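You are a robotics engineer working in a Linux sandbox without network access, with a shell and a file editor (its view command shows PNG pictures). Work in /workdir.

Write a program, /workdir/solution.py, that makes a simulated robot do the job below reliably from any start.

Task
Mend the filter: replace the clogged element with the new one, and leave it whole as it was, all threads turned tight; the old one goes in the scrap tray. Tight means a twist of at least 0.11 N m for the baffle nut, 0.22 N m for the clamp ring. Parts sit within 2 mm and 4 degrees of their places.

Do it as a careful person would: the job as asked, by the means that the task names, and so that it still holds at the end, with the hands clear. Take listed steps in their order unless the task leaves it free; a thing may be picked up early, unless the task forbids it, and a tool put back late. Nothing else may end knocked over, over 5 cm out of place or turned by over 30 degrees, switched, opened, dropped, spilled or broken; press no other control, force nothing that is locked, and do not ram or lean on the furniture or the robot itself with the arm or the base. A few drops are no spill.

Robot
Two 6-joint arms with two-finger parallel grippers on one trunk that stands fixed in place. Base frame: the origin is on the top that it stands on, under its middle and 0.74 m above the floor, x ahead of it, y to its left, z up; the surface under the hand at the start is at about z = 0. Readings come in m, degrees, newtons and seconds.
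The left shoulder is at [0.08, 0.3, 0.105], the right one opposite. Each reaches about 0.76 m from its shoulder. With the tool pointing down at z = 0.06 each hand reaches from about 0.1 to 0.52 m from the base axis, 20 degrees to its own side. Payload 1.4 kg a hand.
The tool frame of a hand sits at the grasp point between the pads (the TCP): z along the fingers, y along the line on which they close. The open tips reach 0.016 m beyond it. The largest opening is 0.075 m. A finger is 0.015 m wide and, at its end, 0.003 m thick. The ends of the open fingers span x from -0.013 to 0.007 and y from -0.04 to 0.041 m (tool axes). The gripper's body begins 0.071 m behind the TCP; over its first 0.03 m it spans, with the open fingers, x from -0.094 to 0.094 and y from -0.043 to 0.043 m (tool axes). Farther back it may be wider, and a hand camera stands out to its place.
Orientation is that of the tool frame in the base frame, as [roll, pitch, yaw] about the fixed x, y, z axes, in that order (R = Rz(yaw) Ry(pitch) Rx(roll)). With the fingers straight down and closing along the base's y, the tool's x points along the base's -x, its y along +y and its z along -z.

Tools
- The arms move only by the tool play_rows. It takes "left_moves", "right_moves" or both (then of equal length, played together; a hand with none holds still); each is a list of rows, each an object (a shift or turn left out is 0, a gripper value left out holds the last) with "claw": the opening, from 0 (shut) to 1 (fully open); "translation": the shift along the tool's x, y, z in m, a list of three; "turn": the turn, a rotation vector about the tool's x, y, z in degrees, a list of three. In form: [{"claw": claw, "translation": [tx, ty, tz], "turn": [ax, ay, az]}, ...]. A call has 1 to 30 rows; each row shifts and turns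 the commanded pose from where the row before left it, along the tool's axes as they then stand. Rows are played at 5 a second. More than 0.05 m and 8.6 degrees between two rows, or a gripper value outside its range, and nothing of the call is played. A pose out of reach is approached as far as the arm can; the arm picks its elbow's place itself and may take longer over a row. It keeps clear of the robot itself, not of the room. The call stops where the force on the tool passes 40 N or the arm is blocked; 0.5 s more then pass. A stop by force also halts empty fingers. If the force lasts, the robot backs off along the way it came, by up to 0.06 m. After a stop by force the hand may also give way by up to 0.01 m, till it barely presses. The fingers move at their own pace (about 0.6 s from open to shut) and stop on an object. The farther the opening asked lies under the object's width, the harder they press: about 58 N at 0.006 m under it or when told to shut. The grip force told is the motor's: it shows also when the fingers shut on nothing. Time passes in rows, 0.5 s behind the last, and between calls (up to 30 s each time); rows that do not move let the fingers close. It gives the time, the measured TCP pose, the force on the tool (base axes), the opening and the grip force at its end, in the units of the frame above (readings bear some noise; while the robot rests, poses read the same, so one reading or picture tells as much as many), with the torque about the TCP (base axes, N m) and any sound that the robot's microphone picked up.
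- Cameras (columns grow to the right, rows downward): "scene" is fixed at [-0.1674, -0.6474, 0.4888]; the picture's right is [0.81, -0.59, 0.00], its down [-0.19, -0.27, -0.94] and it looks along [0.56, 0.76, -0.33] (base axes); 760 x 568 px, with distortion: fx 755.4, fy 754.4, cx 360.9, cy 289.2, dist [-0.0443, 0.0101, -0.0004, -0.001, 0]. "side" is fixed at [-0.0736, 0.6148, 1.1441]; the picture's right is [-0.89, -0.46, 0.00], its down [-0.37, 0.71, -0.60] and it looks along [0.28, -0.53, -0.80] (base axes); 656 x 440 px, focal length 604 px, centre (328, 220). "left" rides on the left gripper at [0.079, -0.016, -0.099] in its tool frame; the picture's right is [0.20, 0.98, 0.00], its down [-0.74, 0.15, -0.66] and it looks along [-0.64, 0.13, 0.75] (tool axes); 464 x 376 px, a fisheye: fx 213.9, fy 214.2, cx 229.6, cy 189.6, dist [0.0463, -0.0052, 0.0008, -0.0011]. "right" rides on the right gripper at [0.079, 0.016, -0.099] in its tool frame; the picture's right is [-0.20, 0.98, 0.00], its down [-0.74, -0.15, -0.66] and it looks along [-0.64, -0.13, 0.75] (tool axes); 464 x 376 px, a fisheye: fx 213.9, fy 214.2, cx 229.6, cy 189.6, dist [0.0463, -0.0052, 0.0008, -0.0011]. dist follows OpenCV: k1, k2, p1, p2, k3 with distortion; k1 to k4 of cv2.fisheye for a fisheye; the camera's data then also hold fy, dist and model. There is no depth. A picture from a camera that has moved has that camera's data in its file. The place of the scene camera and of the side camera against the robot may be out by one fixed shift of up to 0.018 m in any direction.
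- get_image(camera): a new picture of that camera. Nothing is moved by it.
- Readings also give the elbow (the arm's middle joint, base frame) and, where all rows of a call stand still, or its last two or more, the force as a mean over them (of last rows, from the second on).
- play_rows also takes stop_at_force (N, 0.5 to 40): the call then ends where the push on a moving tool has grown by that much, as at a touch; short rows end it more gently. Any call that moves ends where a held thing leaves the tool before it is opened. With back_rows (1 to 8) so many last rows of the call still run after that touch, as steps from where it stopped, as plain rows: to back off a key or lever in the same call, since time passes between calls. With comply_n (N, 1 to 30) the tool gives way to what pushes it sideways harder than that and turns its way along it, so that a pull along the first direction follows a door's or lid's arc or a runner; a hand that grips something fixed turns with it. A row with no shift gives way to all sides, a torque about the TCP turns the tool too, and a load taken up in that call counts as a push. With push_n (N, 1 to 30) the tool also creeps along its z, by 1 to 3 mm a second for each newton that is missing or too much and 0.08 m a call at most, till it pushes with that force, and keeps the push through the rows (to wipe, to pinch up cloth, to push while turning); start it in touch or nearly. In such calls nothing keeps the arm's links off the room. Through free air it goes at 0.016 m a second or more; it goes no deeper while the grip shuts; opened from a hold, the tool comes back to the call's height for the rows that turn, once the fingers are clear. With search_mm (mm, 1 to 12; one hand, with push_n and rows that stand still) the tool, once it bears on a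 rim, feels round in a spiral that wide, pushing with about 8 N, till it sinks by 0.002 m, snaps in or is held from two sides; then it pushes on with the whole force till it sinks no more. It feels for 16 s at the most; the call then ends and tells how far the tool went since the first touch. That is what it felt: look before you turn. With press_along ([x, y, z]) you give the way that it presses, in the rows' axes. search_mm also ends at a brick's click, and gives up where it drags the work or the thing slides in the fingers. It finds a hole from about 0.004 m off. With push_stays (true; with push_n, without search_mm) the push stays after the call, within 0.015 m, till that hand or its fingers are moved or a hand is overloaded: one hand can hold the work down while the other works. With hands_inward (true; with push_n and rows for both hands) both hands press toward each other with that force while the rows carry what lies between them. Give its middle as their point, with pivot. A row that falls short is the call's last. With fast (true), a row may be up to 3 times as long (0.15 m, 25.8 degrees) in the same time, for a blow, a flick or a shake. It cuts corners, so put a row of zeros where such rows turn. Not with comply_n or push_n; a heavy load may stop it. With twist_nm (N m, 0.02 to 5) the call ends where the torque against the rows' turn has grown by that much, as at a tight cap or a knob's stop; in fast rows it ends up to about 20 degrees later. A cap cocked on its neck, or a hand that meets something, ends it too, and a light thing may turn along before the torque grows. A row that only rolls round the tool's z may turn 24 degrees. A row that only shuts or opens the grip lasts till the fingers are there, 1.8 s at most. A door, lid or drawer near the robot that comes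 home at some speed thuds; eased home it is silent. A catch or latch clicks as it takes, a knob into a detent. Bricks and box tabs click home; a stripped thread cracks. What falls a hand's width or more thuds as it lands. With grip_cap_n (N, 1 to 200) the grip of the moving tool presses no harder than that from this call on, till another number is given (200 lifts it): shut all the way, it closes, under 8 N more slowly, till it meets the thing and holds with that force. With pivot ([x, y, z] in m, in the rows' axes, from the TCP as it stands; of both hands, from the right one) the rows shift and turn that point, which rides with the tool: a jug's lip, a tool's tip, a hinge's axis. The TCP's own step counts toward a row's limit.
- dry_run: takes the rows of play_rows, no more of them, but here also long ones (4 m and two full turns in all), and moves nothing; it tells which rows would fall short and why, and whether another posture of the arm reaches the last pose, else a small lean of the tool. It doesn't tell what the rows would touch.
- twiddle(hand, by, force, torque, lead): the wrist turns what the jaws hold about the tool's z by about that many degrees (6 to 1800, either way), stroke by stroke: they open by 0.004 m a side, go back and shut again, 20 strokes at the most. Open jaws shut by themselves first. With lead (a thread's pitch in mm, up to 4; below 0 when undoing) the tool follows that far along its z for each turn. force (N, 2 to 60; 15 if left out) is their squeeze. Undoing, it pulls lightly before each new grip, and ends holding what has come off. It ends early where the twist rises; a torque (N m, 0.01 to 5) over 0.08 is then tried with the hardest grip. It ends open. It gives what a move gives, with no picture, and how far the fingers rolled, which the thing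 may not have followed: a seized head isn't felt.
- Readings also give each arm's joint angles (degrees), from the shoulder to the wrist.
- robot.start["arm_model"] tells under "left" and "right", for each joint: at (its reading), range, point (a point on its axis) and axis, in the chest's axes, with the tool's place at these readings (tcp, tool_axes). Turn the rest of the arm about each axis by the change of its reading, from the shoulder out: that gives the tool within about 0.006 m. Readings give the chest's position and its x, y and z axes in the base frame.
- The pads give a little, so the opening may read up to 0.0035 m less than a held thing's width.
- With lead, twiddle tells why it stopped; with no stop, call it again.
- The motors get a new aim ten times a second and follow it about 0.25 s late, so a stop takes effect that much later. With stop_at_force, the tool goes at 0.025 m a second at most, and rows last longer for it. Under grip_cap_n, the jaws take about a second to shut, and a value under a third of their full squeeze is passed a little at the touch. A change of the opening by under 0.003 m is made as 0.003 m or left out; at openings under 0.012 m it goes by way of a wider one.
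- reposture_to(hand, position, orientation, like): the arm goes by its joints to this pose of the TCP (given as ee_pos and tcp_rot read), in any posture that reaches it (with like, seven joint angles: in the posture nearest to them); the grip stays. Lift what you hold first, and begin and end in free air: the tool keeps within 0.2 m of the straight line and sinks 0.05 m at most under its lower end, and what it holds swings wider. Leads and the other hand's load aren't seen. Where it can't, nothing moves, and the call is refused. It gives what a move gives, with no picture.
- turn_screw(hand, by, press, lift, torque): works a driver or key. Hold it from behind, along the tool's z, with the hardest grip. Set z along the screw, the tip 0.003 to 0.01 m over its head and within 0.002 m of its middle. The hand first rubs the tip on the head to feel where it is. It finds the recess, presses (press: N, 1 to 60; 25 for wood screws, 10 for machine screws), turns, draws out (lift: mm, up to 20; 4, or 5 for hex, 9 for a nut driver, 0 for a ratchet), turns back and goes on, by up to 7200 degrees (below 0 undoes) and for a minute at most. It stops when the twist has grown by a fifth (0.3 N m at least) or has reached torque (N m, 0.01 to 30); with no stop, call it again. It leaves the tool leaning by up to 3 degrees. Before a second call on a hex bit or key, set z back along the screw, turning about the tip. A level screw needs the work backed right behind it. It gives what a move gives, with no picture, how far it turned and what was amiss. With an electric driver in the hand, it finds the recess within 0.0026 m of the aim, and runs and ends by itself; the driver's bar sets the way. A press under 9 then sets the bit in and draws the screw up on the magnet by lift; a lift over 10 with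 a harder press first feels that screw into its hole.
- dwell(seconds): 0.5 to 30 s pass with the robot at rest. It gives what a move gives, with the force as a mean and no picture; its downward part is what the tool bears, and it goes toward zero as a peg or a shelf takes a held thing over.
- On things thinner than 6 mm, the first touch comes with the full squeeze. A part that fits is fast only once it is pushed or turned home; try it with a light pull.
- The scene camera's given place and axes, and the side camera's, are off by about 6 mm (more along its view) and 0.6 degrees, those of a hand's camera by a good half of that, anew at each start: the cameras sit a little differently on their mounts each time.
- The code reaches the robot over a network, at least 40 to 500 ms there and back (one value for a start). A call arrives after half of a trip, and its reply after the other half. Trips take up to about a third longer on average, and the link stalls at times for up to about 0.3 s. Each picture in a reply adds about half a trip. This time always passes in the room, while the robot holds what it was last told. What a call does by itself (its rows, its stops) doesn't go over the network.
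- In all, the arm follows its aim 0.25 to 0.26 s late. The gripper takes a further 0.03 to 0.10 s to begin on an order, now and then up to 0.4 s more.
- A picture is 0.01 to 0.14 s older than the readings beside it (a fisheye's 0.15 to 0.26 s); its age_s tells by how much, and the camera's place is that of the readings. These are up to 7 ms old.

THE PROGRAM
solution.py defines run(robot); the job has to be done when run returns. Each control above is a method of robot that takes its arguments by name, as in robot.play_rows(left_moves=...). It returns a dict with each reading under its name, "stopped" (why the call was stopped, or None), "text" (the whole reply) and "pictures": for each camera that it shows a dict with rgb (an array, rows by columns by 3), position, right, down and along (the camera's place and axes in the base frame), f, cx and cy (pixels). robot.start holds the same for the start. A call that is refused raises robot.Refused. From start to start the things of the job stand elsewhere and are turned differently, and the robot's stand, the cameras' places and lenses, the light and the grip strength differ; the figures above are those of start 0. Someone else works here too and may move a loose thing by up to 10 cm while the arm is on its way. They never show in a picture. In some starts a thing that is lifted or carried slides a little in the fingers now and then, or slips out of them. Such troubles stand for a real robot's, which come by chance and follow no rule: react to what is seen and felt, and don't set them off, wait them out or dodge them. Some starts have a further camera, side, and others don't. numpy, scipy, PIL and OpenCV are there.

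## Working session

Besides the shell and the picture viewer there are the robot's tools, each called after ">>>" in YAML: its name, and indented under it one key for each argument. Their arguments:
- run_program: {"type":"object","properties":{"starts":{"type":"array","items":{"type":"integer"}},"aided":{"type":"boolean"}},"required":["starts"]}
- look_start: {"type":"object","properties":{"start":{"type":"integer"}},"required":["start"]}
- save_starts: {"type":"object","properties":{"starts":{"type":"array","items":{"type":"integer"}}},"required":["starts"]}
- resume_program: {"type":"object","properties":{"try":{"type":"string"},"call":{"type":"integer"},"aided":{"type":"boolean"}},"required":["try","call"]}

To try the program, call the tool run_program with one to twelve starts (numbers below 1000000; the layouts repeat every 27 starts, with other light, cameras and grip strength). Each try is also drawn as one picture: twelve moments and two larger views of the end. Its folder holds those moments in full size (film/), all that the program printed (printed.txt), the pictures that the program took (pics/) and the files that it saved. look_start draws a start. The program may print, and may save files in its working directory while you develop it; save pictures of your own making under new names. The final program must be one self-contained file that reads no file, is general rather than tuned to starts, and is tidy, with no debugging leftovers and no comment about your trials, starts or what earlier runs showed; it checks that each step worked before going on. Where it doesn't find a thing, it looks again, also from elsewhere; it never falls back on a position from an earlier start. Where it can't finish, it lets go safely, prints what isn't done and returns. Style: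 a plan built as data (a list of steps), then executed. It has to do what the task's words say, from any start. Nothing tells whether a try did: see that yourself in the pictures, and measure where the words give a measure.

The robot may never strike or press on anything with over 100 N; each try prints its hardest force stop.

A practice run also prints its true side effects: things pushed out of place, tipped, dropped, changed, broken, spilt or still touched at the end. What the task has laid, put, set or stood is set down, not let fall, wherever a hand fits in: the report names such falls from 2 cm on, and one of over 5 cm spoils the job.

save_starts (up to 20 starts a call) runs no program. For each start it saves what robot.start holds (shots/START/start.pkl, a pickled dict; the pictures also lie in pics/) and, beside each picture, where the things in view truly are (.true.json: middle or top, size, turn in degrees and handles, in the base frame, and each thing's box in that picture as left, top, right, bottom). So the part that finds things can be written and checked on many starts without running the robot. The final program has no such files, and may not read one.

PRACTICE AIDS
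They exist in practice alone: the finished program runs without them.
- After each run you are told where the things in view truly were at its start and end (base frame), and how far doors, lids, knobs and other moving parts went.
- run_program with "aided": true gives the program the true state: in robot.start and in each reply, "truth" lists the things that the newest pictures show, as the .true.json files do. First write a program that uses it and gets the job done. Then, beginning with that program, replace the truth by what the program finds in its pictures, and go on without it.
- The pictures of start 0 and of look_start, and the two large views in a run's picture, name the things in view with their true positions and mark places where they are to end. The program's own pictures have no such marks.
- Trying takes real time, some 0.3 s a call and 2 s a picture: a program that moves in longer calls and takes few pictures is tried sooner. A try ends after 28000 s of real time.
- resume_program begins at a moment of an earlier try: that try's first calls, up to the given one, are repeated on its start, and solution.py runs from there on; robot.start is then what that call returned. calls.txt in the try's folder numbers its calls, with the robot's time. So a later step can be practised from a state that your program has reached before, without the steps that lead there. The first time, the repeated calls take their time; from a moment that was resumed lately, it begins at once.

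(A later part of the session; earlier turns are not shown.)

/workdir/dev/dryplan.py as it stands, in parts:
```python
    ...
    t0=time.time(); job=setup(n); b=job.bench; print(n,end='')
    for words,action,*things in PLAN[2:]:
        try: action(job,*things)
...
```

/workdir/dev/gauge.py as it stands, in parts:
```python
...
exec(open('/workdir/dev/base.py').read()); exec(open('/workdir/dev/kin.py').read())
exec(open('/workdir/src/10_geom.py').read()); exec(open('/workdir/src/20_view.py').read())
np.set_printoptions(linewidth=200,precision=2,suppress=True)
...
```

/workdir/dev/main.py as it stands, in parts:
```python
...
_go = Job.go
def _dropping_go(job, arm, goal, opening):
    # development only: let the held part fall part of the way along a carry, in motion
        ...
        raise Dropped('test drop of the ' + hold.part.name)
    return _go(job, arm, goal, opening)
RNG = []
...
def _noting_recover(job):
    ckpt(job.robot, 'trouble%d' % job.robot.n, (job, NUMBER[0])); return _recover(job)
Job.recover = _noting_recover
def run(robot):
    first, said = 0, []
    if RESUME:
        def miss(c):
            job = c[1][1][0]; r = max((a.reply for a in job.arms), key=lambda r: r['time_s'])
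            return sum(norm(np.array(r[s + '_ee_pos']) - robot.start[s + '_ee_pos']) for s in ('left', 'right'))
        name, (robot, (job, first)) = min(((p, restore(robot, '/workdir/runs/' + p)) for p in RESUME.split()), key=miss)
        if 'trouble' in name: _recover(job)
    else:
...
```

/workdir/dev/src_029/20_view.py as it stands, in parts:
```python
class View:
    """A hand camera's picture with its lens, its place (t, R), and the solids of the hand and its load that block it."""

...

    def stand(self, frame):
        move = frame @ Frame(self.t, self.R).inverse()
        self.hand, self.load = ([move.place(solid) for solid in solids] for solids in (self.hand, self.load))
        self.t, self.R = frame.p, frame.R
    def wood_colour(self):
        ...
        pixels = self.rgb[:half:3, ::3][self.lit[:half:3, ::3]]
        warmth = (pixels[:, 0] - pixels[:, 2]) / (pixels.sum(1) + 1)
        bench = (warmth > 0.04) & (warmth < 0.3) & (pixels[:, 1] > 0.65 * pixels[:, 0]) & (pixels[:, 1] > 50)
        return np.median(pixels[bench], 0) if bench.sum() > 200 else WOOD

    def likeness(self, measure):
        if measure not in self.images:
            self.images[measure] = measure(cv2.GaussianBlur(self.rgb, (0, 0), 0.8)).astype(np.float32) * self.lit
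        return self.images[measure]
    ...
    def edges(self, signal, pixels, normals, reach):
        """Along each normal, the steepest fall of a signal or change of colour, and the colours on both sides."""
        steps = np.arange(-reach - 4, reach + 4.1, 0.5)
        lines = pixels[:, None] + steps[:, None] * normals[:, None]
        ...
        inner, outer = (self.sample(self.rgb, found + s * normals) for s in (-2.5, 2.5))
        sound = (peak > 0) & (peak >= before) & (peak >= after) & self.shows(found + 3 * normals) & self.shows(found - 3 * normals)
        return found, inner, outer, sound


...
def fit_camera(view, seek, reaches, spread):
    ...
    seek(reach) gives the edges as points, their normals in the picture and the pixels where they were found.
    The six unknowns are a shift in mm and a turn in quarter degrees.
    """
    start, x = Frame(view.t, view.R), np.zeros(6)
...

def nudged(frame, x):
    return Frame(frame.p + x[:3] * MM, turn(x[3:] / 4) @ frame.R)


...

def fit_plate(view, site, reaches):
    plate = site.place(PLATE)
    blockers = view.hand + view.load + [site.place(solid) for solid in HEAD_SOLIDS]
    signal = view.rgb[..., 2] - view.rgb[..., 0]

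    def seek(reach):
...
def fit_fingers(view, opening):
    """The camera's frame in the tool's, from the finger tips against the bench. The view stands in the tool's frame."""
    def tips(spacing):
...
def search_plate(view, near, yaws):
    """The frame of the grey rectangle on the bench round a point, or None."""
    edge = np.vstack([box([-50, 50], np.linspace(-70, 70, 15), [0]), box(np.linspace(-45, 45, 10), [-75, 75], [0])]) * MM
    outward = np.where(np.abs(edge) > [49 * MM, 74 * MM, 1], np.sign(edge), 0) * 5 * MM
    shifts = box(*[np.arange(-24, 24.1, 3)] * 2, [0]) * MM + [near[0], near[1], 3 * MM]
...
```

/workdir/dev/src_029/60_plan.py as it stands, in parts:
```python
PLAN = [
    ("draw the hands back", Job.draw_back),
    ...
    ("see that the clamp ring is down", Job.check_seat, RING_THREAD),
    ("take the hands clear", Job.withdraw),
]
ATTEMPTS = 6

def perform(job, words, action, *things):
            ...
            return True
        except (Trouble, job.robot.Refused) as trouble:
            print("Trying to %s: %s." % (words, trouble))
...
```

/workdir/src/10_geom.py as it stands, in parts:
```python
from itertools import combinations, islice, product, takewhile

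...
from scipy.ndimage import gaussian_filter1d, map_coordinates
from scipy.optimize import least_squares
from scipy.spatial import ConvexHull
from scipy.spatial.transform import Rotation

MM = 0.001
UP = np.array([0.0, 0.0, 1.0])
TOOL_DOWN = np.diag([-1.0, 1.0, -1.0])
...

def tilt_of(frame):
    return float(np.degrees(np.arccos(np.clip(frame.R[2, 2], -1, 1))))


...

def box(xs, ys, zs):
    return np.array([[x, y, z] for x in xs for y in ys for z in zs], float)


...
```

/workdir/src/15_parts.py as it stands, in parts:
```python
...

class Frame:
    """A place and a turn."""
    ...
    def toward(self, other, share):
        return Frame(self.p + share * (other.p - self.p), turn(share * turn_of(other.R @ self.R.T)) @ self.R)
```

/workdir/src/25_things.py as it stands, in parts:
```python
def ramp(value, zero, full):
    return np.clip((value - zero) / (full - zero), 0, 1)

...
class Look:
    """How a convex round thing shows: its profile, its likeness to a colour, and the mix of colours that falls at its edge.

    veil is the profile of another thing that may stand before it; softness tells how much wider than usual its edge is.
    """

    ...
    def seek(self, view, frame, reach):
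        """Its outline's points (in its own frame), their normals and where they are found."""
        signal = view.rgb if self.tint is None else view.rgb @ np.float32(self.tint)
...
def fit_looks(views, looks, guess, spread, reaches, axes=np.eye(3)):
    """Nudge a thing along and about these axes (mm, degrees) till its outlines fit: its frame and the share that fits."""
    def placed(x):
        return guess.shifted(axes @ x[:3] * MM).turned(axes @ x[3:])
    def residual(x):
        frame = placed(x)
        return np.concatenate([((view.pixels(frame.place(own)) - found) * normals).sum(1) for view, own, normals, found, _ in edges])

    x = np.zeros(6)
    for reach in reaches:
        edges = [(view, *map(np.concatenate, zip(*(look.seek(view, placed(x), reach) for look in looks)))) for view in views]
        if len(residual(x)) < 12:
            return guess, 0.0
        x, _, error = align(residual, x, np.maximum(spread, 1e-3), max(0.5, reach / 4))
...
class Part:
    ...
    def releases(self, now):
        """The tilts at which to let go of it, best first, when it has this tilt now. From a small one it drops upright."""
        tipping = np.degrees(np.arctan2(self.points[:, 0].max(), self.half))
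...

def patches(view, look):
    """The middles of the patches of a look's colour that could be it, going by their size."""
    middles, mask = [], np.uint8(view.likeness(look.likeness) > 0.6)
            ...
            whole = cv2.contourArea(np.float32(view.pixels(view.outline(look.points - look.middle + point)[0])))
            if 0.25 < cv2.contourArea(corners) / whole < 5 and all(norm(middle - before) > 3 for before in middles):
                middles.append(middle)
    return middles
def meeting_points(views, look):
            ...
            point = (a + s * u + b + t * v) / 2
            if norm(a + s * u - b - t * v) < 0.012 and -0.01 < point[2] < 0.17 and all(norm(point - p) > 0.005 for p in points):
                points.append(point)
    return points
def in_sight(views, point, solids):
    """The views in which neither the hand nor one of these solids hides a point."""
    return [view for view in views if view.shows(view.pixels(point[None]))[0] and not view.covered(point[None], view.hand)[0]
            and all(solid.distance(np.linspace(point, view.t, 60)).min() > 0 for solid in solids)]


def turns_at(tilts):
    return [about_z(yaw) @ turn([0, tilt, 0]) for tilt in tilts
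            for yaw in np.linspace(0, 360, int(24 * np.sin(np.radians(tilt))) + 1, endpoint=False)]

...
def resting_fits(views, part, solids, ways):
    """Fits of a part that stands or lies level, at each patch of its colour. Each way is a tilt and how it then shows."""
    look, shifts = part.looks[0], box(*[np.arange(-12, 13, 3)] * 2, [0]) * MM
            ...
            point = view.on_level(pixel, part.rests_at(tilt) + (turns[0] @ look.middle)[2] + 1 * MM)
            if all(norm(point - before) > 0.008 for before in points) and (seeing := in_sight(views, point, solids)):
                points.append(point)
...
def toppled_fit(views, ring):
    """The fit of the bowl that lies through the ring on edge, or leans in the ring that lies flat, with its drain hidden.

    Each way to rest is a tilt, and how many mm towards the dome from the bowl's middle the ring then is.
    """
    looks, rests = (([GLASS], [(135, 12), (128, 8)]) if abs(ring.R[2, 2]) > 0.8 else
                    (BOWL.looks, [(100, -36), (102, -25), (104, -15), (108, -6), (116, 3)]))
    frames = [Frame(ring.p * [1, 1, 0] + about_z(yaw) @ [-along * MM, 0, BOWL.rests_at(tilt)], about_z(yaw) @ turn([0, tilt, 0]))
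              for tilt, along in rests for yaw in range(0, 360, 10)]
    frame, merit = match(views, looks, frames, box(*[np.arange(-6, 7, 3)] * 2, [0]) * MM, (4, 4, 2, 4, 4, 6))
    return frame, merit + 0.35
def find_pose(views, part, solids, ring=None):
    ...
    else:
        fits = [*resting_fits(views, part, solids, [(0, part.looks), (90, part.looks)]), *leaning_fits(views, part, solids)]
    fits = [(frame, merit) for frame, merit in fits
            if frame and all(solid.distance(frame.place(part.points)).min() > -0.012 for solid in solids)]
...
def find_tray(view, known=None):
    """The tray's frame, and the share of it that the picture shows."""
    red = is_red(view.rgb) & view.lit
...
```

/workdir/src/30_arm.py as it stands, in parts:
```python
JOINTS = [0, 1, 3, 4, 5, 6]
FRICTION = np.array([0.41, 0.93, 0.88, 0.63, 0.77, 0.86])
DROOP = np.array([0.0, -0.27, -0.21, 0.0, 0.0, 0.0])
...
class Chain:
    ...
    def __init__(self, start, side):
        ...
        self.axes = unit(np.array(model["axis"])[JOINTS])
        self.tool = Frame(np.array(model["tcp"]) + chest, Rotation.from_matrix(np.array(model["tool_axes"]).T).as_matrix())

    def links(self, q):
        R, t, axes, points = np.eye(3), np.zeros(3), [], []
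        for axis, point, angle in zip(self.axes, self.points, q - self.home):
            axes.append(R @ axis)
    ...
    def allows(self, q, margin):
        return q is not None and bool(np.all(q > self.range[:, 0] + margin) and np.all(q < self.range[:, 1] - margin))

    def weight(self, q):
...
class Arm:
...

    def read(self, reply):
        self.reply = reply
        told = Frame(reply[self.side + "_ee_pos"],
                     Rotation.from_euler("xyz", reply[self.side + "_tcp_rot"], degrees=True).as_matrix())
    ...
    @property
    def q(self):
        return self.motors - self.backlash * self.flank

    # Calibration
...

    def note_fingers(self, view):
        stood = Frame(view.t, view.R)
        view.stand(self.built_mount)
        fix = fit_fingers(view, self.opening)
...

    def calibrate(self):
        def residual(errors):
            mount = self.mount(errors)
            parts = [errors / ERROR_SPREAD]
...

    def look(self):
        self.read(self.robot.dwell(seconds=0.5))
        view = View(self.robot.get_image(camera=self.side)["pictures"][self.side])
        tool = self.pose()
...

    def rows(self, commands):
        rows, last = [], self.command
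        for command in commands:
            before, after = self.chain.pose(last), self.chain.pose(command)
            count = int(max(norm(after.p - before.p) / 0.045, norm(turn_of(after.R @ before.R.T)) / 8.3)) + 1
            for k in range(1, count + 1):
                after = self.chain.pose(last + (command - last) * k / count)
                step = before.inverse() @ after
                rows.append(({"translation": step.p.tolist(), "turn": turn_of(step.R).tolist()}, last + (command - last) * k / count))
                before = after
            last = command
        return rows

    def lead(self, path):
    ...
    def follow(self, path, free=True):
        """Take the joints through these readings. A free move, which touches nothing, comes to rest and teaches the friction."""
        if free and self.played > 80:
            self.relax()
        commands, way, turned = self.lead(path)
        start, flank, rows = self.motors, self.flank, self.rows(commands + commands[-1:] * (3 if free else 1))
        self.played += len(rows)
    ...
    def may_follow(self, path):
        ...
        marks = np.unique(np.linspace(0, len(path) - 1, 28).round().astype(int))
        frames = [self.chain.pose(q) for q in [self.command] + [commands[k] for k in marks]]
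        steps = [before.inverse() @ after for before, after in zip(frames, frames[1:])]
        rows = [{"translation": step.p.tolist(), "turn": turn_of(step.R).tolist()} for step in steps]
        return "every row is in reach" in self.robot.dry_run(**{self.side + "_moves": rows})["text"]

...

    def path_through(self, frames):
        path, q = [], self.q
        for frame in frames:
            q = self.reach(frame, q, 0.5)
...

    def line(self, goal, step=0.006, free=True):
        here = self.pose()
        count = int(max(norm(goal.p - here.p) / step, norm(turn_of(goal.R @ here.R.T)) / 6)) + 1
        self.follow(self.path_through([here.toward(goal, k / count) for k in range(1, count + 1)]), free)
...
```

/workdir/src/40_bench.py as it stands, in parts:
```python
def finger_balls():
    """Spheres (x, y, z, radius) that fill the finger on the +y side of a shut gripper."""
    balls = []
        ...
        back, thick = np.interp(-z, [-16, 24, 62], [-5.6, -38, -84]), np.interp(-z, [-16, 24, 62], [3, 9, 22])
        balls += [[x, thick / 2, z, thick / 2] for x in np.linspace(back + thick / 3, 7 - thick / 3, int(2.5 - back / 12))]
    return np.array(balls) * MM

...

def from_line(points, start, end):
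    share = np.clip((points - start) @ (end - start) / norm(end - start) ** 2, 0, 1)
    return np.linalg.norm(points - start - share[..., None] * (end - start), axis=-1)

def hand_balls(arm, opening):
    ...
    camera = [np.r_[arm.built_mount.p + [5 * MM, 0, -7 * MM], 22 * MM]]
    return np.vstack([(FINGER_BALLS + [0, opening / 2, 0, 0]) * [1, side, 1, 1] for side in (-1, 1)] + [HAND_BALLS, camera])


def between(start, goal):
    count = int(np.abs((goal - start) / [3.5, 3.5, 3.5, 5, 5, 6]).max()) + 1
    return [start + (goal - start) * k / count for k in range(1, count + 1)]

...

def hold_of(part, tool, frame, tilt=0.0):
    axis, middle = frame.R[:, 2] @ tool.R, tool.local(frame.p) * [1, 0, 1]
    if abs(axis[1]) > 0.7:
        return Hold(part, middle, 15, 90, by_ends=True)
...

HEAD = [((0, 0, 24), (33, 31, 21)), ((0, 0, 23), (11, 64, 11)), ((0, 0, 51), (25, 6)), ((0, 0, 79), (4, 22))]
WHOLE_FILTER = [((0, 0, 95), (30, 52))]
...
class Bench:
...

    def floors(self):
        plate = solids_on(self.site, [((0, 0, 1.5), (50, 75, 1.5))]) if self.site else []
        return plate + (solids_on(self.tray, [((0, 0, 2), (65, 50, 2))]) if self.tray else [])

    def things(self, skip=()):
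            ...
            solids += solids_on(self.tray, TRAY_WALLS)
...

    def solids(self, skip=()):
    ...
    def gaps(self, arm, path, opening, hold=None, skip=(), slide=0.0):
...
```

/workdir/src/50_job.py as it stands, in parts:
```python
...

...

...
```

```bash
cd /workdir && cp -r src src_038 && python3 - <<'E'
import sys; sys.path.insert(0,'dev')
from ed import sub, cut
sub('src/10_geom.py',
'''from itertools import combinations''','''"""Mend the filter: take it apart, swap its element, and put it together again with both threads tight.

The arms' own readings are too rough for this, so each arm is trued up by its hand camera against the filter's plate.
Parts are found by fitting their outlines to the hand cameras' pictures, and are looked for anew whenever they aren't
where they were. PLAN, at the end, lists the steps. Lengths are in m unless said otherwise, and angles in degrees.
"""
from itertools import combinations''',
'''from scipy.optimize import least_squares
''','',
'''MM = 0.001
''','''# Geometry

MM = 0.001
''',
'''def tilt_of(frame):
''','''def tilt_of(frame):
    """The angle between a frame's z and the upright."""
''',
'''def box(xs, ys, zs):
''','''def box(xs, ys, zs):
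    """The points of a grid, such as the corners of a box."""
''')
s=open('src/15_parts.py').read()
head,frame=s[:s.index('class Frame')],s[s.index('class Frame'):]
open('src/15_parts.py','w').write(frame)
sub('src/15_parts.py','''        return Frame(self.p + share * (other.p - self.p), turn(share * turn_of(other.R @ self.R.T)) @ self.R)
''','''        return self.turned(share * turn_of(other.R @ self.R.T)).shifted(share * (other.p - self.p))


# Pictures

WOOD = np.array([205, 170, 125], np.float32)
# Convex solids, as their corners: the filter's in the frame of its plate, the gripper's in the tool's.
PLATE = box([-50, 50], [-75, 75], [0, 3]) * MM
FILTER_BULK = [box([-33, 33], [-31, 31], [3, 45]) * MM, box([-11, 11], [-64, 64], [12, 34]) * MM,
               lathe([(30, 45), (30, 72), (23, 130), (5, 147)], 16) * MM]
FINGER = np.vstack([box([-5.6, 5.9], [0.2, 2.9], [16]), box([-38.2, 7.1], [0.2, 9.1], [-24])]) * MM
FINGER_BULK = np.vstack([FINGER, box([-92, 9], [0, 26], [-71]) * MM])
PALM = box([-94, 12], [-66, 66], [-71, -101]) * MM
OPEN = 0.075


def fingers(shape, opening):
    return [(shape + [0, opening / 2, 0]) * [1, side, 1] for side in (-1, 1)]
''')
sub('src/20_view.py',
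'''    """A hand camera's picture with its lens, its place (t, R), and the solids of the hand and its load that block it."""''',
'''    """A hand camera's picture with its lens, its place (t, R), and the solids of the hand and its load before it."""''',
'''    def stand(self, frame):
''','''    def stand(self, frame):
        """Put the camera at this frame, and the hand with it."""
''',
'''        warmth = (pixels[:, 0] - pixels[:, 2]) / (pixels.sum(1) + 1)
        bench = (warmth > 0.04) & (warmth < 0.3) & (pixels[:, 1] > 0.65 * pixels[:, 0]) & (pixels[:, 1] > 50)
''','''        warm = (pixels[:, 0] - pixels[:, 2]) / (pixels.sum(1) + 1)
        bench = (warm > 0.04) & (warm < 0.3) & (pixels[:, 1] > 0.65 * pixels[:, 0]) & (pixels[:, 1] > 50)
''',
'''    def likeness(self, measure):
''','''    def likeness(self, measure):
        """The picture of a measure of colour."""
''',
'''        sound = (peak > 0) & (peak >= before) & (peak >= after) & self.shows(found + 3 * normals) & self.shows(found - 3 * normals)
        return found, inner, outer, sound
''','''        shown = self.shows(found + 3 * normals) & self.shows(found - 3 * normals)
        return found, inner, outer, shown & (peak > 0) & (peak >= before) & (peak >= after)
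''',
'''        """Along each normal, the steepest fall of a signal or change of colour, and the colours on both sides."""
''','''        """Along each normal, the steepest fall of a signal or change of colour.

        Gives its pixel, the colours inside and outside it, and whether it is a true edge.
        """
''',
'''def nudged(frame, x):
''','''def nudged(frame, x):
    """A frame shifted by x[:3] mm and turned by x[3:] quarter degrees."""
''',
'''    The six unknowns are a shift in mm and a turn in quarter degrees.
''','',
'''def fit_plate(view, site, reaches):
    plate = site.place(PLATE)
    blockers = view.hand + view.load + [site.place(solid) for solid in HEAD_SOLIDS]
''','''def fit_plate(view, site, reaches):
    """The camera's frame, from the edges of the filter's plate against the bench."""
    plate = site.place(PLATE)
    blockers = view.hand + view.load + [site.place(solid) for solid in FILTER_BULK]
''',
'''    """The camera's frame in the tool's, from the finger tips against the bench. The view stands in the tool's frame."""''',
'''    """The camera's frame in the tool's, from the finger tips against the bench. The view is in the tool's frame."""''',
'''    edge = np.vstack([box([-50, 50], np.linspace(-70, 70, 15), [0]), box(np.linspace(-45, 45, 10), [-75, 75], [0])]) * MM
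''','''    edge = np.r_[box([-50, 50], np.linspace(-70, 70, 15), [0]), box(np.linspace(-45, 45, 10), [-75, 75], [0])] * MM
''')
sub('src/25_things.py',
'''def ramp(value, zero, full):
''','''# The parts, and how to find them

# A part that is tilted by less than this stands upright.
UPRIGHT = 12


def ramp(value, zero, full):
''',
'''    """How a convex round thing shows: its profile, its likeness to a colour, and the mix of colours that falls at its edge.

    veil is the profile of another thing that may stand before it; softness tells how much wider than usual its edge is.
''','''    """How a convex round thing shows.

    profile: (radius, height) pairs in mm. likeness: how like its colour a pixel is. tint: the mix of red, green and
    blue that falls at its edge, if one does. veil: the profile of another thing that may stand before it.
    softness: how much wider than usual its edge is.
''',
'''        """Its outline's points (in its own frame), their normals and where they are found."""''',
'''        """Its outline's points (in its own frame), their normals, where they are found, and how many are due."""''',
'''    """Nudge a thing along and about these axes (mm, degrees) till its outlines fit: its frame and the share that fits."""
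''','''    """Nudge a thing till its outlines fit: its frame and the share of the outlines that fits.

    spread: how far it may be off along (mm) and about these axes. reaches: how far to seek edges, round by round (px).
    """
''',
'''        return np.concatenate([((view.pixels(frame.place(own)) - found) * normals).sum(1) for view, own, normals, found, _ in edges])
''','''        return np.concatenate([((view.pixels(frame.place(own)) - found) * normals).sum(1)
                               for view, own, normals, found, _ in edges])
''',
'''        edges = [(view, *map(np.concatenate, zip(*(look.seek(view, placed(x), reach) for look in looks)))) for view in views]
''','''        edges = [(view, *map(np.concatenate, zip(*(look.seek(view, placed(x), reach) for look in looks))))
                 for view in views]
''',
'''        """The tilts at which to let go of it, best first, when it has this tilt now. From a small one it drops upright."""''',
'''        """The tilts at which to let go of it, best first, from its tilt now. From a small one it tips upright."""''',
'''            if 0.25 < cv2.contourArea(corners) / whole < 5 and all(norm(middle - before) > 3 for before in middles):
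''','''            if 0.25 < cv2.contourArea(corners) / whole < 5 and is_apart(middle, middles, 3):
''',
'''def patches(view, look):
''','''def is_apart(point, others, least):
    return all(norm(point - other) > least for other in others)


def patches(view, look):
''',
'''            if norm(a + s * u - b - t * v) < 0.012 and -0.01 < point[2] < 0.17 and all(norm(point - p) > 0.005 for p in points):
''','''            if norm(a + s * u - b - t * v) < 0.012 and -0.01 < point[2] < 0.17 and is_apart(point, points, 0.005):
''',
'''    return [view for view in views if view.shows(view.pixels(point[None]))[0] and not view.covered(point[None], view.hand)[0]
''','''    return [view for view in views
            if view.shows(view.pixels(point[None]))[0] and not view.covered(point[None], view.hand)[0]
''',
'''def turns_at(tilts):
''','''def turns_at(tilts):
    """Turns with these tilts, in all headings."""
''',
'''    """Fits of a part that stands or lies level, at each patch of its colour. Each way is a tilt and how it then shows."""''',
'''    """Fits of a part that stands or lies level, at each patch of its colour. A way is a tilt and its looks at it."""''',
'''            if all(norm(point - before) > 0.008 for before in points) and (seeing''','''            if is_apart(point, points, 0.008) and (seeing''',
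'''    """The fit of the bowl that lies through the ring on edge, or leans in the ring that lies flat, with its drain hidden.
''','''    """The fit of the bowl that leans dome down in the ring that lies flat, or lies through the ring on edge.
''',
'''    looks, rests = (([GLASS], [(135, 12), (128, 8)]) if abs(ring.R[2, 2]) > 0.8 else
                    (BOWL.looks, [(100, -36), (102, -25), (104, -15), (108, -6), (116, 3)]))
    frames = [Frame(ring.p * [1, 1, 0] + about_z(yaw) @ [-along * MM, 0, BOWL.rests_at(tilt)], about_z(yaw) @ turn([0, tilt, 0]))
              for tilt, along in rests for yaw in range(0, 360, 10)]
''','''    if abs(ring.R[2, 2]) > 0.8:
        looks, rests = [GLASS], [(135, 12), (128, 8)]
    else:
        looks, rests = BOWL.looks, [(100, -36), (102, -25), (104, -15), (108, -6), (116, 3)]
    frames = [Frame(ring.p * [1, 1, 0], about_z(yaw)) @ Frame([-along * MM, 0, BOWL.rests_at(tilt)], turn([0, tilt, 0]))
              for tilt, along in rests for yaw in range(0, 360, 10)]
''',
'''        fits = [*resting_fits(views, part, solids, [(0, part.looks), (90, part.looks)]), *leaning_fits(views, part, solids)]
''','''        fits = [*resting_fits(views, part, solids, [(0, part.looks), (90, part.looks)])]
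        fits += leaning_fits(views, part, solids)
''',
'''    """The tray's frame, and the share of it that the picture shows."""''','''    """The tray's frame, and the share of it that the picture shows. In doubt it is nearest to its known frame."""''')
sub('src/30_arm.py',
'''JOINTS = [0, 1, 3, 4, 5, 6]
''','''# The arms

JOINTS = [0, 1, 3, 4, 5, 6]
# For each joint, in degrees: how far it stops short of its aim, how far it hangs off it, how far it bends for each N m,
# the play in its gear, and how uncertain it stays. These are first guesses, which each arm refines as it works.
''',
'''    def links(self, q):
''','''    def links(self, q):
        """The tool's frame, and each joint's axis and a point on it."""
''',
'''        return q is not None and bool(np.all(q > self.range[:, 0] + margin) and np.all(q < self.range[:, 1] - margin))
''','''        return q is not None and bool(np.all((q > self.range[:, 0] + margin) & (q < self.range[:, 1] - margin)))
''',
'''    def read(self, reply):
''','''    def read(self, reply):
        """Take in a reply of the robot, and see that the held part is still there."""
''',
'''    def q(self):
''','''    def q(self):
        """The joints' readings, without the play in their gears."""
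''',
'''    def note_fingers(self, view):
''','''    def note_fingers(self, view):
        """Learn from the finger tips in a picture how the camera is mounted."""
''',
'''    def calibrate(self):
''','''    def calibrate(self):
        """Fit the arm's errors to all that its camera has measured."""
''',
'''    def look(self):
''','''    def look(self):
        """A picture from the hand, taken at rest."""
''',
'''    def rows(self, commands):
        rows, last = [], self.command
        for command in commands:
            before, after = self.chain.pose(last), self.chain.pose(command)
            count = int(max(norm(after.p - before.p) / 0.045, norm(turn_of(after.R @ before.R.T)) / 8.3)) + 1
            for k in range(1, count + 1):
                after = self.chain.pose(last + (command - last) * k / count)
                step = before.inverse() @ after
                rows.append(({"translation": step.p.tolist(), "turn": turn_of(step.R).tolist()}, last + (command - last) * k / count))
                before = after
            last = command
        return rows
''','''    def row(self, start, end):
        """The row that takes the motors from one aim to another."""
        step = self.chain.pose(start).inverse() @ self.chain.pose(end)
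        return {"translation": step.p.tolist(), "turn": turn_of(step.R).tolist()}

    def rows(self, commands):
        """Rows through these aims that are short enough to be played, each with the aim at which it ends."""
        aims = [self.command]
        for command in commands:
            whole = self.row(aims[-1], command)
            count = int(max(norm(whole["translation"]) / 0.045, norm(whole["turn"]) / 8.3)) + 1
            aims.extend(np.linspace(aims[-1], command, count + 1)[1:])
        return [(self.row(start, end), end) for start, end in zip(aims, aims[1:])]
''',
'''        """Take the joints through these readings. A free move, which touches nothing, comes to rest and teaches the friction."""
''','''        """Take the joints through these readings.

        A free move touches nothing: it has to come to rest at its aim, and teaches the joints' friction.
        """
''',
'''        frames = [self.chain.pose(q) for q in [self.command] + [commands[k] for k in marks]]
        steps = [before.inverse() @ after for before, after in zip(frames, frames[1:])]
        rows = [{"translation": step.p.tolist(), "turn": turn_of(step.R).tolist()} for step in steps]
''','''        aims = [self.command] + [commands[k] for k in marks]
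        rows = [self.row(start, end) for start, end in zip(aims, aims[1:])]
''',
'''    def path_through(self, frames):
''','''    def path_through(self, frames):
        """The readings that lead on from where the arm is through these frames."""
''',
'''    def line(self, goal, step=0.006, free=True):
''','''    def line(self, goal, step=0.006, free=True):
        """Move the tool straight to a frame, by so much a row."""
''')
sub('src/40_bench.py',
'''def finger_balls():
''','''# Keeping clear of things

def finger_balls():
''',
'''        balls += [[x, thick / 2, z, thick / 2] for x in np.linspace(back + thick / 3, 7 - thick / 3, int(2.5 - back / 12))]
''','''        xs = np.linspace(back + thick / 3, 7 - thick / 3, int(2.5 - back / 12))
        balls += [[x, thick / 2, z, thick / 2] for x in xs]
''',
'''def from_line(points, start, end):
''','''def from_line(points, start, end):
    """The points' distances from the line between two ends."""
''',
'''    return np.vstack([(FINGER_BALLS + [0, opening / 2, 0, 0]) * [1, side, 1, 1] for side in (-1, 1)] + [HAND_BALLS, camera])
''','''    finger = FINGER_BALLS + [0, opening / 2, 0, 0]
    return np.vstack([finger * [1, -1, 1, 1], finger, HAND_BALLS, camera])
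''',
'''def between(start, goal):
''','''def between(start, goal):
    """Readings on the straight way of the joints, a row apart."""
''',
'''def hold_of(part, tool, frame, tilt=0.0):
''','''def hold_of(part, tool, frame, tilt=0.0):
    """The hold that the tool has on a part at this frame. An element will do either way up."""
''',
'''HEAD = [(''','''# Shapes in mm: the filter's head and the room that is kept free for the leaflet behind it in the frame of the plate,
# the tray's walls in its own, and the trunk's foot from between the shoulders.
HEAD = [(''',
'''        return solids + [solid for part, frame in self.places.items() if part not in skip for solid in solids_on(frame, part.shapes)]
''','''        for part, frame in self.places.items():
            solids += [] if part in skip else solids_on(frame, part.shapes)
        return solids
''',
'''        bars = [(*trunk, 0.048), (far[1], far[2], 0.05), (far[2], far[3], 0.05), (far[3], far_tool.place([-0.02, 0, -0.05]), 0.11)]
''','''        bars = [(*trunk, 0.048), (*far[1:3], 0.05), (*far[2:4], 0.05), (far[3], far_tool.place([-0.02, 0, -0.05]), 0.11)]
''',
'''            selves.append(min((from_line(hand, *ends) - own[:, 3]).min() for ends in ((arm.shoulder, joints[1]), joints[1:3])))
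''','''            links = (arm.shoulder, joints[1]), joints[1:3]
            selves.append(min((from_line(hand, *ends) - own[:, 3]).min() for ends in links))
''',
'''        things = [solid.distance(balls) for solid in self.solids(skip)] + [from_line(balls, a, b) - r for a, b, r in bars]
''','''        things = [solid.distance(balls) for solid in self.solids(skip)]
        things += [from_line(balls, start, end) - radius for start, end, radius in bars]
''',
'''        tucked = [arm.reach(arm.stance(arm.around(0.22, heading, 0.22), 20)) for heading in np.linspace(arm.q[0], goal[0], 3)]
''','''        tucked = [arm.reach(arm.stance(arm.around(0.22, heading, 0.22), 20))
                  for heading in np.linspace(arm.q[0], goal[0], 3)]
''',
'''    def floors(self):
''','''    def floors(self):
        """The flat solids that parts may stand on."""
''')
E
./mk.sh; python3 dev/lint.py; grep -n "HEAD_SOLIDS" dev/*.py | head
```

```text
2019 solution.py
unused []
undefined []
long [748, 1220, 1273, 1283, 1362, 1377, 1494, 1530, 1549, 1550, 1553, 1559, 1565, 1579, 1581, 1616, 1659, 1698, 1709, 1731, 1786]
dev/baseline1.py:66:HEAD_SOLIDS = [box([-33, 33], [-31, 31], [3, 45]) * MM, box([-11, 11], [-64, 64], [12, 34]) * MM,
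dev/baseline1.py:287:    blockers = view.hand + view.load + [site.place(solid) for solid in HEAD_SOLIDS]
dev/gauge.py:8:HEAD_SOLIDS=[box([-.028,.032],[-.03,.03],[0,.044]),box([-.011,.011],[-.065,.06],[.012,.034]),lathe([(.03,.047),(.03,.067),(.022,.13),(.005,.146)],16)]
dev/good_038.py:66:HEAD_SOLIDS = [box([-33, 33], [-31, 31], [3, 45]) * MM, box([-11, 11], [-64, 64], [12, 34]) * MM,
dev/good_038.py:292:    blockers = view.hand + view.load + [site.place(solid) for solid in HEAD_SOLIDS]
```

```bash
cd /workdir && python3 - <<'E'
import sys; sys.path.insert(0,'dev')
from ed import sub, cut
sub('src/30_arm.py',
'''        self.tool = Frame(np.array(model["tcp"]) + chest, Rotation.from_matrix(np.array(model["tool_axes"]).T).as_matrix())
''','''        self.tool = Frame(model["tcp"] + chest, Rotation.from_matrix(np.array(model["tool_axes"]).T).as_matrix())
''')
sub('src/40_bench.py',
'''        bars = [(*trunk, 0.048), (*far[1:3], 0.05), (*far[2:4], 0.05), (far[3], far_tool.place([-0.02, 0, -0.05]), 0.11)]
''','''        far_hand = far_tool.place([-0.02, 0, -0.05])
        bars = [(*trunk, 0.048), (far[1], far[2], 0.05), (far[2], far[3], 0.05), (far[3], far_hand, 0.11)]
''')
cut('src/50_job.py','class Thread:','    def look(self, arm):','''# The work

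class Thread:
    """A threaded part and how the hand turns it: in strokes between two rolls, going round the filter's axis.

    rolls: the strokes' ends and, between them, the roll at which the hand comes in. They count towards the other arm.
    step, twist: the last turning is done in steps of so many degrees, till the twist has grown by so many N m. That is
    more than twice what counts as tight, since the joints' friction blurs the reading.
    """

    def __init__(self, part, pitch, turns, lean, rolls, offset, step, twist):
        self.part, self.pitch, self.turns = part, pitch * MM, turns
        self.rolls, self.step, self.twist = rolls, step, twist
        self.hold = Hold(part, np.array(offset) * MM, lean)
        self.loose = part.home + self.pitch * turns


RING_THREAD = Thread(RING, pitch=2, turns=3, lean=-18, rolls=(-130, -90, -45), offset=(-1, 0, 11), step=6, twist=0.55)
NUT_THREAD = Thread(NUT, pitch=1, turns=6, lean=4, rolls=(-100, 90, 100), offset=(0, 0, 10), step=8, twist=0.3)


class Goal:
    """Where a part's middle is to go, from how far above and at what tilt, and the arms and rolls that may bring it."""

    def __init__(self, point, over, arms, tilt=0, rolls=(0, 30, -30, 60, -60, 90, -90, 120, -120, 150, -150, 180)):
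        self.point, self.over, self.arms, self.tilt, self.rolls = point, over, arms, tilt, rolls


# How far the hand pulls to try whether a thread holds.
PULL = 14 * MM
# The merits of a fit that is worth a closer look, and of one that is believed.
LIKELY, SURE = 1.2, 1.5
# Where a hand looks round from: radius, heading, height, lean.
LOOKOUTS = [(0.22, heading, 0.2, 14) for heading in (75, 40, 5)]
FURTHER_LOOKOUTS = [(radius, heading, 0.19, 14) for radius in (0.3, 0.18) for heading in (-30, 0, 25, 50, 75, 95)]


def companions(part):
    return [BOWL, RING] if part in (BOWL, RING) else [part]


class Scout:
    """Takes the hands about the bench, one at a time, and finds what is on it."""

    def __init__(self, robot):
        self.robot, self.arms = robot, [Arm(robot, side) for side in ("right", "left")]
        self.bench = Bench(self.arms)
        self.main = self.active = self.arms[0]
        self.ring_top = UP

    def lookout(self, arm, radius, heading, z, lean, roll=0):
        return arm.stance(arm.around(radius, heading, z), lean, roll * arm.inward)

    def go(self, arm, goal, opening, onward=()):
        """Go to these readings, if there is a clear path and the arm could then go on to the onward ones."""
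        path = None if goal is None else self.bench.route(arm, goal, opening)
        if path is None or not arm.may_follow([*path, *onward]):
            return False
        arm.follow(path)
        return True

    def rest(self, arm):
        if np.abs(arm.q - arm.resting).max() > 5 and not self.go(arm, arm.resting, arm.opening):
            raise Trouble("the %s arm finds no clear way back" % arm.side)

    def try_travel(self, arm, frame, opening=None, onward=()):
        """Put the other arm at rest and go to a frame, unless it or one of the onward frames can't be got to."""
        path = arm.reaches([frame, *onward])
        if path is None:
            return False
        self.rest(self.arms[arm is self.arms[0]])
        self.active = arm
        if opening and arm.opening < opening - 3 * MM:
            arm.claw(opening)
        if not self.go(arm, path[0], arm.opening, path[1:]):
            return False
        if opening and arm.opening > opening + 3 * MM:
            arm.claw(opening)
        return True

    def travel(self, arm, frame, opening=None):
        if not self.try_travel(arm, frame, opening):
            raise Trouble("the %s arm finds no clear way" % arm.side)

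''')
sub('src/50_job.py',
'''        frame, share = best_fit([view], looks, (guess, shift_looks([view], looks, guess, 14)), (4, 4, 0.5, 0, 0, 4), (5, 3, 2))
''','''        guesses = guess, shift_looks([view], looks, guess, 14)
        frame, share = best_fit([view], looks, guesses, (4, 4, 0.5, 0, 0, 4), (5, 3, 2))
''',
'''        seen = (self.trace(view, part, Frame(point - middle), 0.4) for point in self.hints(view, part, part.half + middle[2]))
        return next(filter(None, seen), None)
''','''        guesses = [Frame(point - middle) for point in self.hints(view, part, part.half + middle[2])]
        return next(filter(None, (self.trace(view, part, guess, 0.4) for guess in guesses)), None)
''',
'''        """Pictures of the bench round a point from several sides."""
        views = []
''','''        """Pictures of the bench round a point, from one side after another."""
        count = 0
''',
'''            for roll in (0, 70, -70) if len(views) < 2 else ():
                if any(self.try_travel(arm, self.lookout(arm, *place, z, 12, roll), OPEN) for z in (0.13, 0.16, 0.19)):
                    views.append(self.look(arm))
        return views
''','''            for roll in (0, 70, -70) if count < 2 else ():
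                if any(self.try_travel(arm, self.lookout(arm, *place, z, 12, roll), OPEN) for z in (0.13, 0.16, 0.19)):
                    count += 1
                    yield self.look(arm)
''',
'''            views = self.look_round(near)
''','''            views = list(self.look_round(near))
''',
'''    def on_axis(self, views, part):
''','''    def sight(self, view, part, z):
        """The height of a part on the filter's axis near this one, or None if the view doesn't show it there."""
        guesses = [Frame(self.bench.axis(z + rise * MM)) for rise in (0, 5, -5)]
        seen, share = best_fit([view], part.near, guesses, (0.4, 0.4, 4, 0, 0, 0), (6, 4, 2.5, 2))
        return seen.p[2] if share > 0.55 else None

    def measure(self, arm, part, z):
        """Note the height of a part on the filter's axis, from higher up where need be. None if it isn't seen."""
        for _ in range(3):
            seen = self.sight(self.look(arm), part, z)
            if seen is not None:
                self.bench.places[part] = Frame(self.bench.axis(seen))
                return seen
            arm.follow(ladder(arm, arm.q, arm.pose().p[2] + 0.02))
        return None

    def on_axis(self, views, part):
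''',
'''    def note_tray(self, view, least):
''','''    def note_tray(self, view, least):
        """Note where the tray is if the view shows more than this share of it. Returns the share shown."""
''',
'''    # Getting to know the bench

''','',
'''            if self.try_travel(arm, self.lookout(arm, min(most, norm(away)), bearing(away) * arm.inward + aside, z, lean, roll)):
''','''            place = min(most, norm(away)), bearing(away) * arm.inward + aside
            if self.try_travel(arm, self.lookout(arm, *place, z, lean, roll)):
''',
'''    def survey(self):
''','''    def survey(self):
        """True both arms up, find all things, and give the threads to the arm that is nearer to the filter."""
''',
'''    # Taking and setting down

''','''
class Handler(Scout):
    """Takes parts up and sets them down, on the bench or on the filter."""

    def __init__(self, robot):
        super().__init__(robot)
        # Where not to set the held part down: where it was taken from, and where that has been tried in vain.
        self.shunned = []

''',
'''                things, floors = self.bench.gaps(arm, path, hold.opening, skip=[hold.part] + [RING] * (hold.part is BOWL))
''','''                things, floors = self.bench.gaps(arm, path, hold.opening, skip=skip)
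''',
'''        best, balls = (3 * MM, None), hand_balls(arm, hold.opening)
''','''        best, balls = (3 * MM, None), hand_balls(arm, hold.opening)
        skip = [BOWL, RING] if hold.part is BOWL else [hold.part]
''',
'''        return [(cost + 0.3 * back + 0.003 * lean ** 2, Frame(frame.p + spot * axis, about_z(heading) @ turn([0, -lean, 0]) @ TOOL_DOWN)
                 @ Frame(-back * MM * UP)) for (cost, heading, spot), lean, back in product(ways, range(-50, 56, 5), (0, 5, 10))]
''','''        closings = []
        for (cost, heading, spot), lean, back in product(ways, range(-50, 56, 5), (0, 5, 10)):
            tool = Frame(frame.p + spot * axis, about_z(heading) @ turn([0, -lean, 0]) @ TOOL_DOWN)
            closings.append((cost + 0.3 * back + 0.003 * lean ** 2, tool @ Frame(-back * MM * UP)))
        return closings
''',
'''        """Ways to take a part from which it can be brought to one of these goals, best first: the arm, the tool's frame, the hold."""
''','''        """Ways to take a part and bring it to one of these goals, best first: the arm, the tool's frame, the hold."""
''',
'''            stretch = max(0.3, *(norm((point - arm.shoulder)[:2]) for point in (frame.p, goals[0].point)))
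            for cost, tool in self.closings(arm, part, frame, goals[0]) if norm((frame.p - arm.shoulder)[:2]) < 0.52 else ():
''','''            to_part, to_goal = (norm((point - arm.shoulder)[:2]) for point in (frame.p, goals[0].point))
            for cost, tool in self.closings(arm, part, frame, goals[0]) if to_part < 0.52 else ():
''',
'''                        ways.append((cost + 0.003 * hold.lean ** 2 + 60 * stretch - min(things.min() / MM, 25), arm, tool, hold))
''','''                        cost += 0.003 * hold.lean ** 2 + 60 * max(0.3, to_part, to_goal) - min(things.min() / MM, 25)
                        ways.append((cost, arm, tool, hold))
''',
'''    def hover(self, part, frame, tool):
''','''    def hover(self, part, frame, tool):
        """The tool's frame, raised till the fingers are clear of a part."""
''',
'''        """Bring an open hand over a part, for the best grasp to which there is a clear way. Returns that grasp, or None."""
''','''        """Bring an open hand over a part, for the best grasp that it gets to. Returns that grasp, or None."""
''',
'''            if self.try_travel(arm, self.hover(part, frame, tool), hold.opening) and arm.may_follow(arm.path_through([tool])):
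''','''            if self.try_travel(arm, self.hover(part, frame, tool), hold.opening, [tool]):
''',
'''    def grip(self, arm, hold, force):
''','''    def grip(self, arm, hold, force):
        """Shut the fingers, and see by their opening that they hold the part. The bowl is wider at its foot."""
''',
'''            return frame @ planned.inverse() @ tool if abs(tilt_of(planned) - 90) < 90 - UPRIGHT else tool.shifted(frame.p - planned.p)
''','''            if UPRIGHT < tilt_of(planned) < 180 - UPRIGHT:
                return frame @ planned.inverse() @ tool
            return tool.shifted(frame.p - planned.p)
''',
'''        """Get a part into a hand that can bring it to its goal, by way of the bench where need be. Returns the arm."""''',
'''        """Get a part into a hand that can bring it to its goal, by way of the bench if need be. Returns the arm."""''',
'''        """Bring the held part over the first goal that the arm gets to, with room for it to have slid if it reaches so high.
''','''        """Bring the held part over the first goal that the arm gets to, with room for it to have slid if possible.
''',
'''                if self.try_travel(arm, arm.hold.stance(arm, point, roll)):
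''','''                above, down = (arm.hold.stance(arm, place, roll) for place in (point, goal.point))
                if self.try_travel(arm, above, onward=[down]):
''',
'''    def set_down(self, arm, goal, roll):
''','''    def set_down(self, arm, goal, roll):
        """Lower the held part on to its goal, let go, and see how it has come to rest."""
''',
'''        """Free places on the bench: first those that are near the filter and handy for the arm that is to use the part."""
''','''        """Free places on the bench: first those that are near the filter and handy for the arm that needs the part."""
''',
'''            if room[k] > 0.04 and all(norm((points[k] - other)[:2]) > 0.05 for other in self.shunned + [goal.point for goal in goals]):
''','''            taken = [point[:2] for point in self.shunned + [goal.point for goal in goals]]
            if room[k] > 0.04 and is_apart(points[k, :2], taken, 0.05):
''',
'''        return not self.holder(part) and np.all(np.abs(self.bench.tray.local(self.locate(part).p)) < [0.055, 0.04, 0.03])

    def scrap(self, part):
''','''        if self.holder(part):
            return False
        return np.all(np.abs(self.bench.tray.local(self.locate(part).p)) < [0.055, 0.04, 0.03])

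    def scrap(self, part):
        """Set a part down in the tray, which is looked at once more right before."""
''',
'''    # Putting parts on the filter

''','''    def check_scrap(self, part):
        """Look into the tray again, and put the part back if it is no longer there."""
        if not any(self.note_tray(view, 0.3) > 0.3 for view in self.look_round(self.bench.tray.p)):
            self.find_tray()
        if part in self.bench.places:
            self.confirm(self.active, part)
        self.scrap(part)

''',
'''    def sight(self, view, part, z):
        """The height of a part on the filter's axis near this one, or None if the view doesn't show it there."""
        guesses = [Frame(self.bench.axis(z + rise * MM)) for rise in (0, 5, -5)]
        seen, share = best_fit([view], part.near, guesses, (0.4, 0.4, 4, 0, 0, 0), (6, 4, 2.5, 2))
        return seen.p[2] if share > 0.55 else None

    def measure(self, arm, part, z):
        """Note the height of a part on the filter's axis, looking from higher up where need be. None if it isn't seen."""
        for _ in range(3):
            seen = self.sight(self.look(arm), part, z)
            if seen is not None:
                self.bench.places[part] = Frame(self.bench.axis(seen))
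                return seen
            arm.follow(ladder(arm, arm.q, arm.pose().p[2] + 0.02))
        return None

    def mount(self, part):
''','''    def mount(self, part):
        """Put a part on the filter, let go, and see that it is down."""
''',
'''    # Threads

''','''
class Job(Handler):
    """Turns the threads, and ends the work safely."""

''',
'''    def orbit(self, hold, rolls, heights, free=False):
''','''    def orbit(self, hold, rolls, heights, free=False):
        """Take the hand round the filter's axis from one roll and height to another."""
''',
'''    def stroke(self, thread, start, end, press=0.0, hold=None):
''','''    def stroke(self, thread, start, end, press=0.0, hold=None):
        """Turn the gripped part from one roll to another, following its thread or aiming so far below it."""
''',
'''    def undo(self, thread):
''','''    def undo(self, thread):
        """Turn a part up till a pull shows that it is off. The nut is then lifted, the ring left for the bowl."""
''',
'''                return self.lift(arm, part, self.bench.places.pop(part)) if part is NUT else arm.claw(part.opening)
''','''                if part is NUT:
                    self.lift(arm, part, self.bench.places.pop(part))
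                else:
                    arm.claw(part.opening)
                return
''',
'''    def start_nut(self):
''','''    def start_nut(self):
        """Set the nut on the stem, give it a first turn, and see by a pull that it has caught."""
''',
'''        goal = Goal(self.bench.axis(thread.loose), NUT.clear - thread.loose, [self.main], rolls=(high - 10, high - 25))
''','''        goal = Goal(self.bench.axis(thread.loose), NUT.clear - thread.loose, [self.main], 0, (high - 10, high - 25))
''',
'''    def start_ring(self):
''','''    def start_ring(self):
        """Turn the ring under a light press till a pull shows that it has caught."""
''',
'''                return self.main.claw(RING.opening)
''','''                self.main.claw(RING.opening)
                return
''',
'''        """Run a part down with a grip that slips before harm is done, then turn it on in steps till the twist is up."""''',
'''        """Run a part down with a grip that slips before harm is done, then turn it in steps till the twist is up."""''',
'''                    return arm.line(arm.pose().shifted(0.012 * UP))
''','''                    arm.line(arm.pose().shifted(0.012 * UP))
                    return
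''',
'''    def check_seat(self, thread):
''','''    def check_seat(self, thread):
        """See that a tight part is all the way down, and turn it on if it isn't."""
''',
'''    # Trouble and the end

''','')
sub('src/60_plan.py',
'''PLAN = [''','''# The plan: each step in words, what does it, and the things that it is done to.

PLAN = [''',
'''    ("take the hands clear"''','''    ("see that the clogged element is still in the scrap tray", Job.check_scrap, OLD),
    ("take the hands clear"''',
'ATTEMPTS = 6','ATTEMPTS = 8',
'except (Trouble, job.robot.Refused) as trouble:','except Exception as trouble:')
sub('dev/main.py','''def _dropping_go(job, arm, goal, opening):''','''def _dropping_go(job, arm, goal, opening, onward=()):''','return _go(job, arm, goal, opening)','return _go(job, arm, goal, opening, onward)',
'''    ckpt(job.robot, 'trouble%d' % job.robot.n, (job, NUMBER[0])); return _recover(job)''','''    ckpt(job.robot, 'trouble%d' % job.robot.n, (job, NUMBER[0])); return _recover(job)
def perform(job, words, action, *things):
    for attempt in range(ATTEMPTS):
        try:
            if attempt: job.recover()
            action(job, *things); return True
        except Exception as trouble:
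            if not isinstance(trouble, Trouble): traceback.print_exc(file=sys.stdout)
            print("Trying to %s: %s%s." % (words, '' if isinstance(trouble, Trouble) else 'EXC ', trouble))
    return False''')
E
./mk.sh; python3 dev/lint.py; sed -i 's/for words,action,\*things in PLAN\[2:\]:/for words,action,*things in PLAN[2:-2]+PLAN[-1:]:/' dev/dryplan.py; bash dryall.sh | cut -c1-140 | awk 'NR%4==1 || /FAIL|Error/'
```

```text
2075 solution.py
unused []
undefined []
long []
0 bowl:r l14 r0 g16 @ [120 -45] @ [ 315 -360] clog:l l15 r-0 g5 new :r l25 r0 g25 baff:r l4 r0 g72 bowl:r l14 r0 g56 sweeps [-130, -50, -100
4 bowl:l l14 r-0 g16 @ [120  45] @ [285 180] clog:l l15 r-0 g5 new :l l15 r-29 g29 baff:l l4 r-0 g32 bowl:l l14 r-0 g56 sweeps [50, 130, -10
8 bowl:r l14 r-0 g16 @ [ 315 -240] @ [ 300 -375] clog:l l15 r-0 g5 new :r l15 r-29 g16 baff:r l4 r0 g51 bowl:r l14 r0 g41 sweeps [-130, -45,
12 bowl:r l14 r0 g16 @ [120 -45] @ [ 375 -330] clog:l l15 r-0 g5 new :r l15 r-29 g28 baff:r l4 r-65 g30 bowl:r l14 r0 g56 sweeps [-130, -45,
16 bowl:l l14 r-0 g16 @ [375 195] @ [120 -30] clog:l l15 r-0 g5 new :l l15 r-19 g32 baff:l l4 r-0 g43 bowl:l l14 r-0 g29 sweeps [50, 130, -1
20 bowl:r l14 r0 g16 @ [ 300 -375] @ [315 -90] clog:l l15 r0 g5 new :r l15 r0 g36 baff:r l4 r37 g31 bowl:r l14 r0 g57 sweeps [-130, -45, -10
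24 bowl:l l14 r0 g16 @ [120 -45] @ [ 375 -360] clog:l l15 r0 g5 new :r l15 r-0 g31 baff:r l4 r-0 g79 bowl:l l14 r0 g51 sweeps [-125, -65, -1
```

```bash
cd /workdir && sed -i '$d' dev/main.py && echo "RESUME, LAST, DROPS, SPIN = None, 99, {6: 0, 7: 0, 8: 0}, 5" >> dev/main.py && ./mk.sh dev/dbg.py dev/main.py
```

```text
2249 solution.py
```

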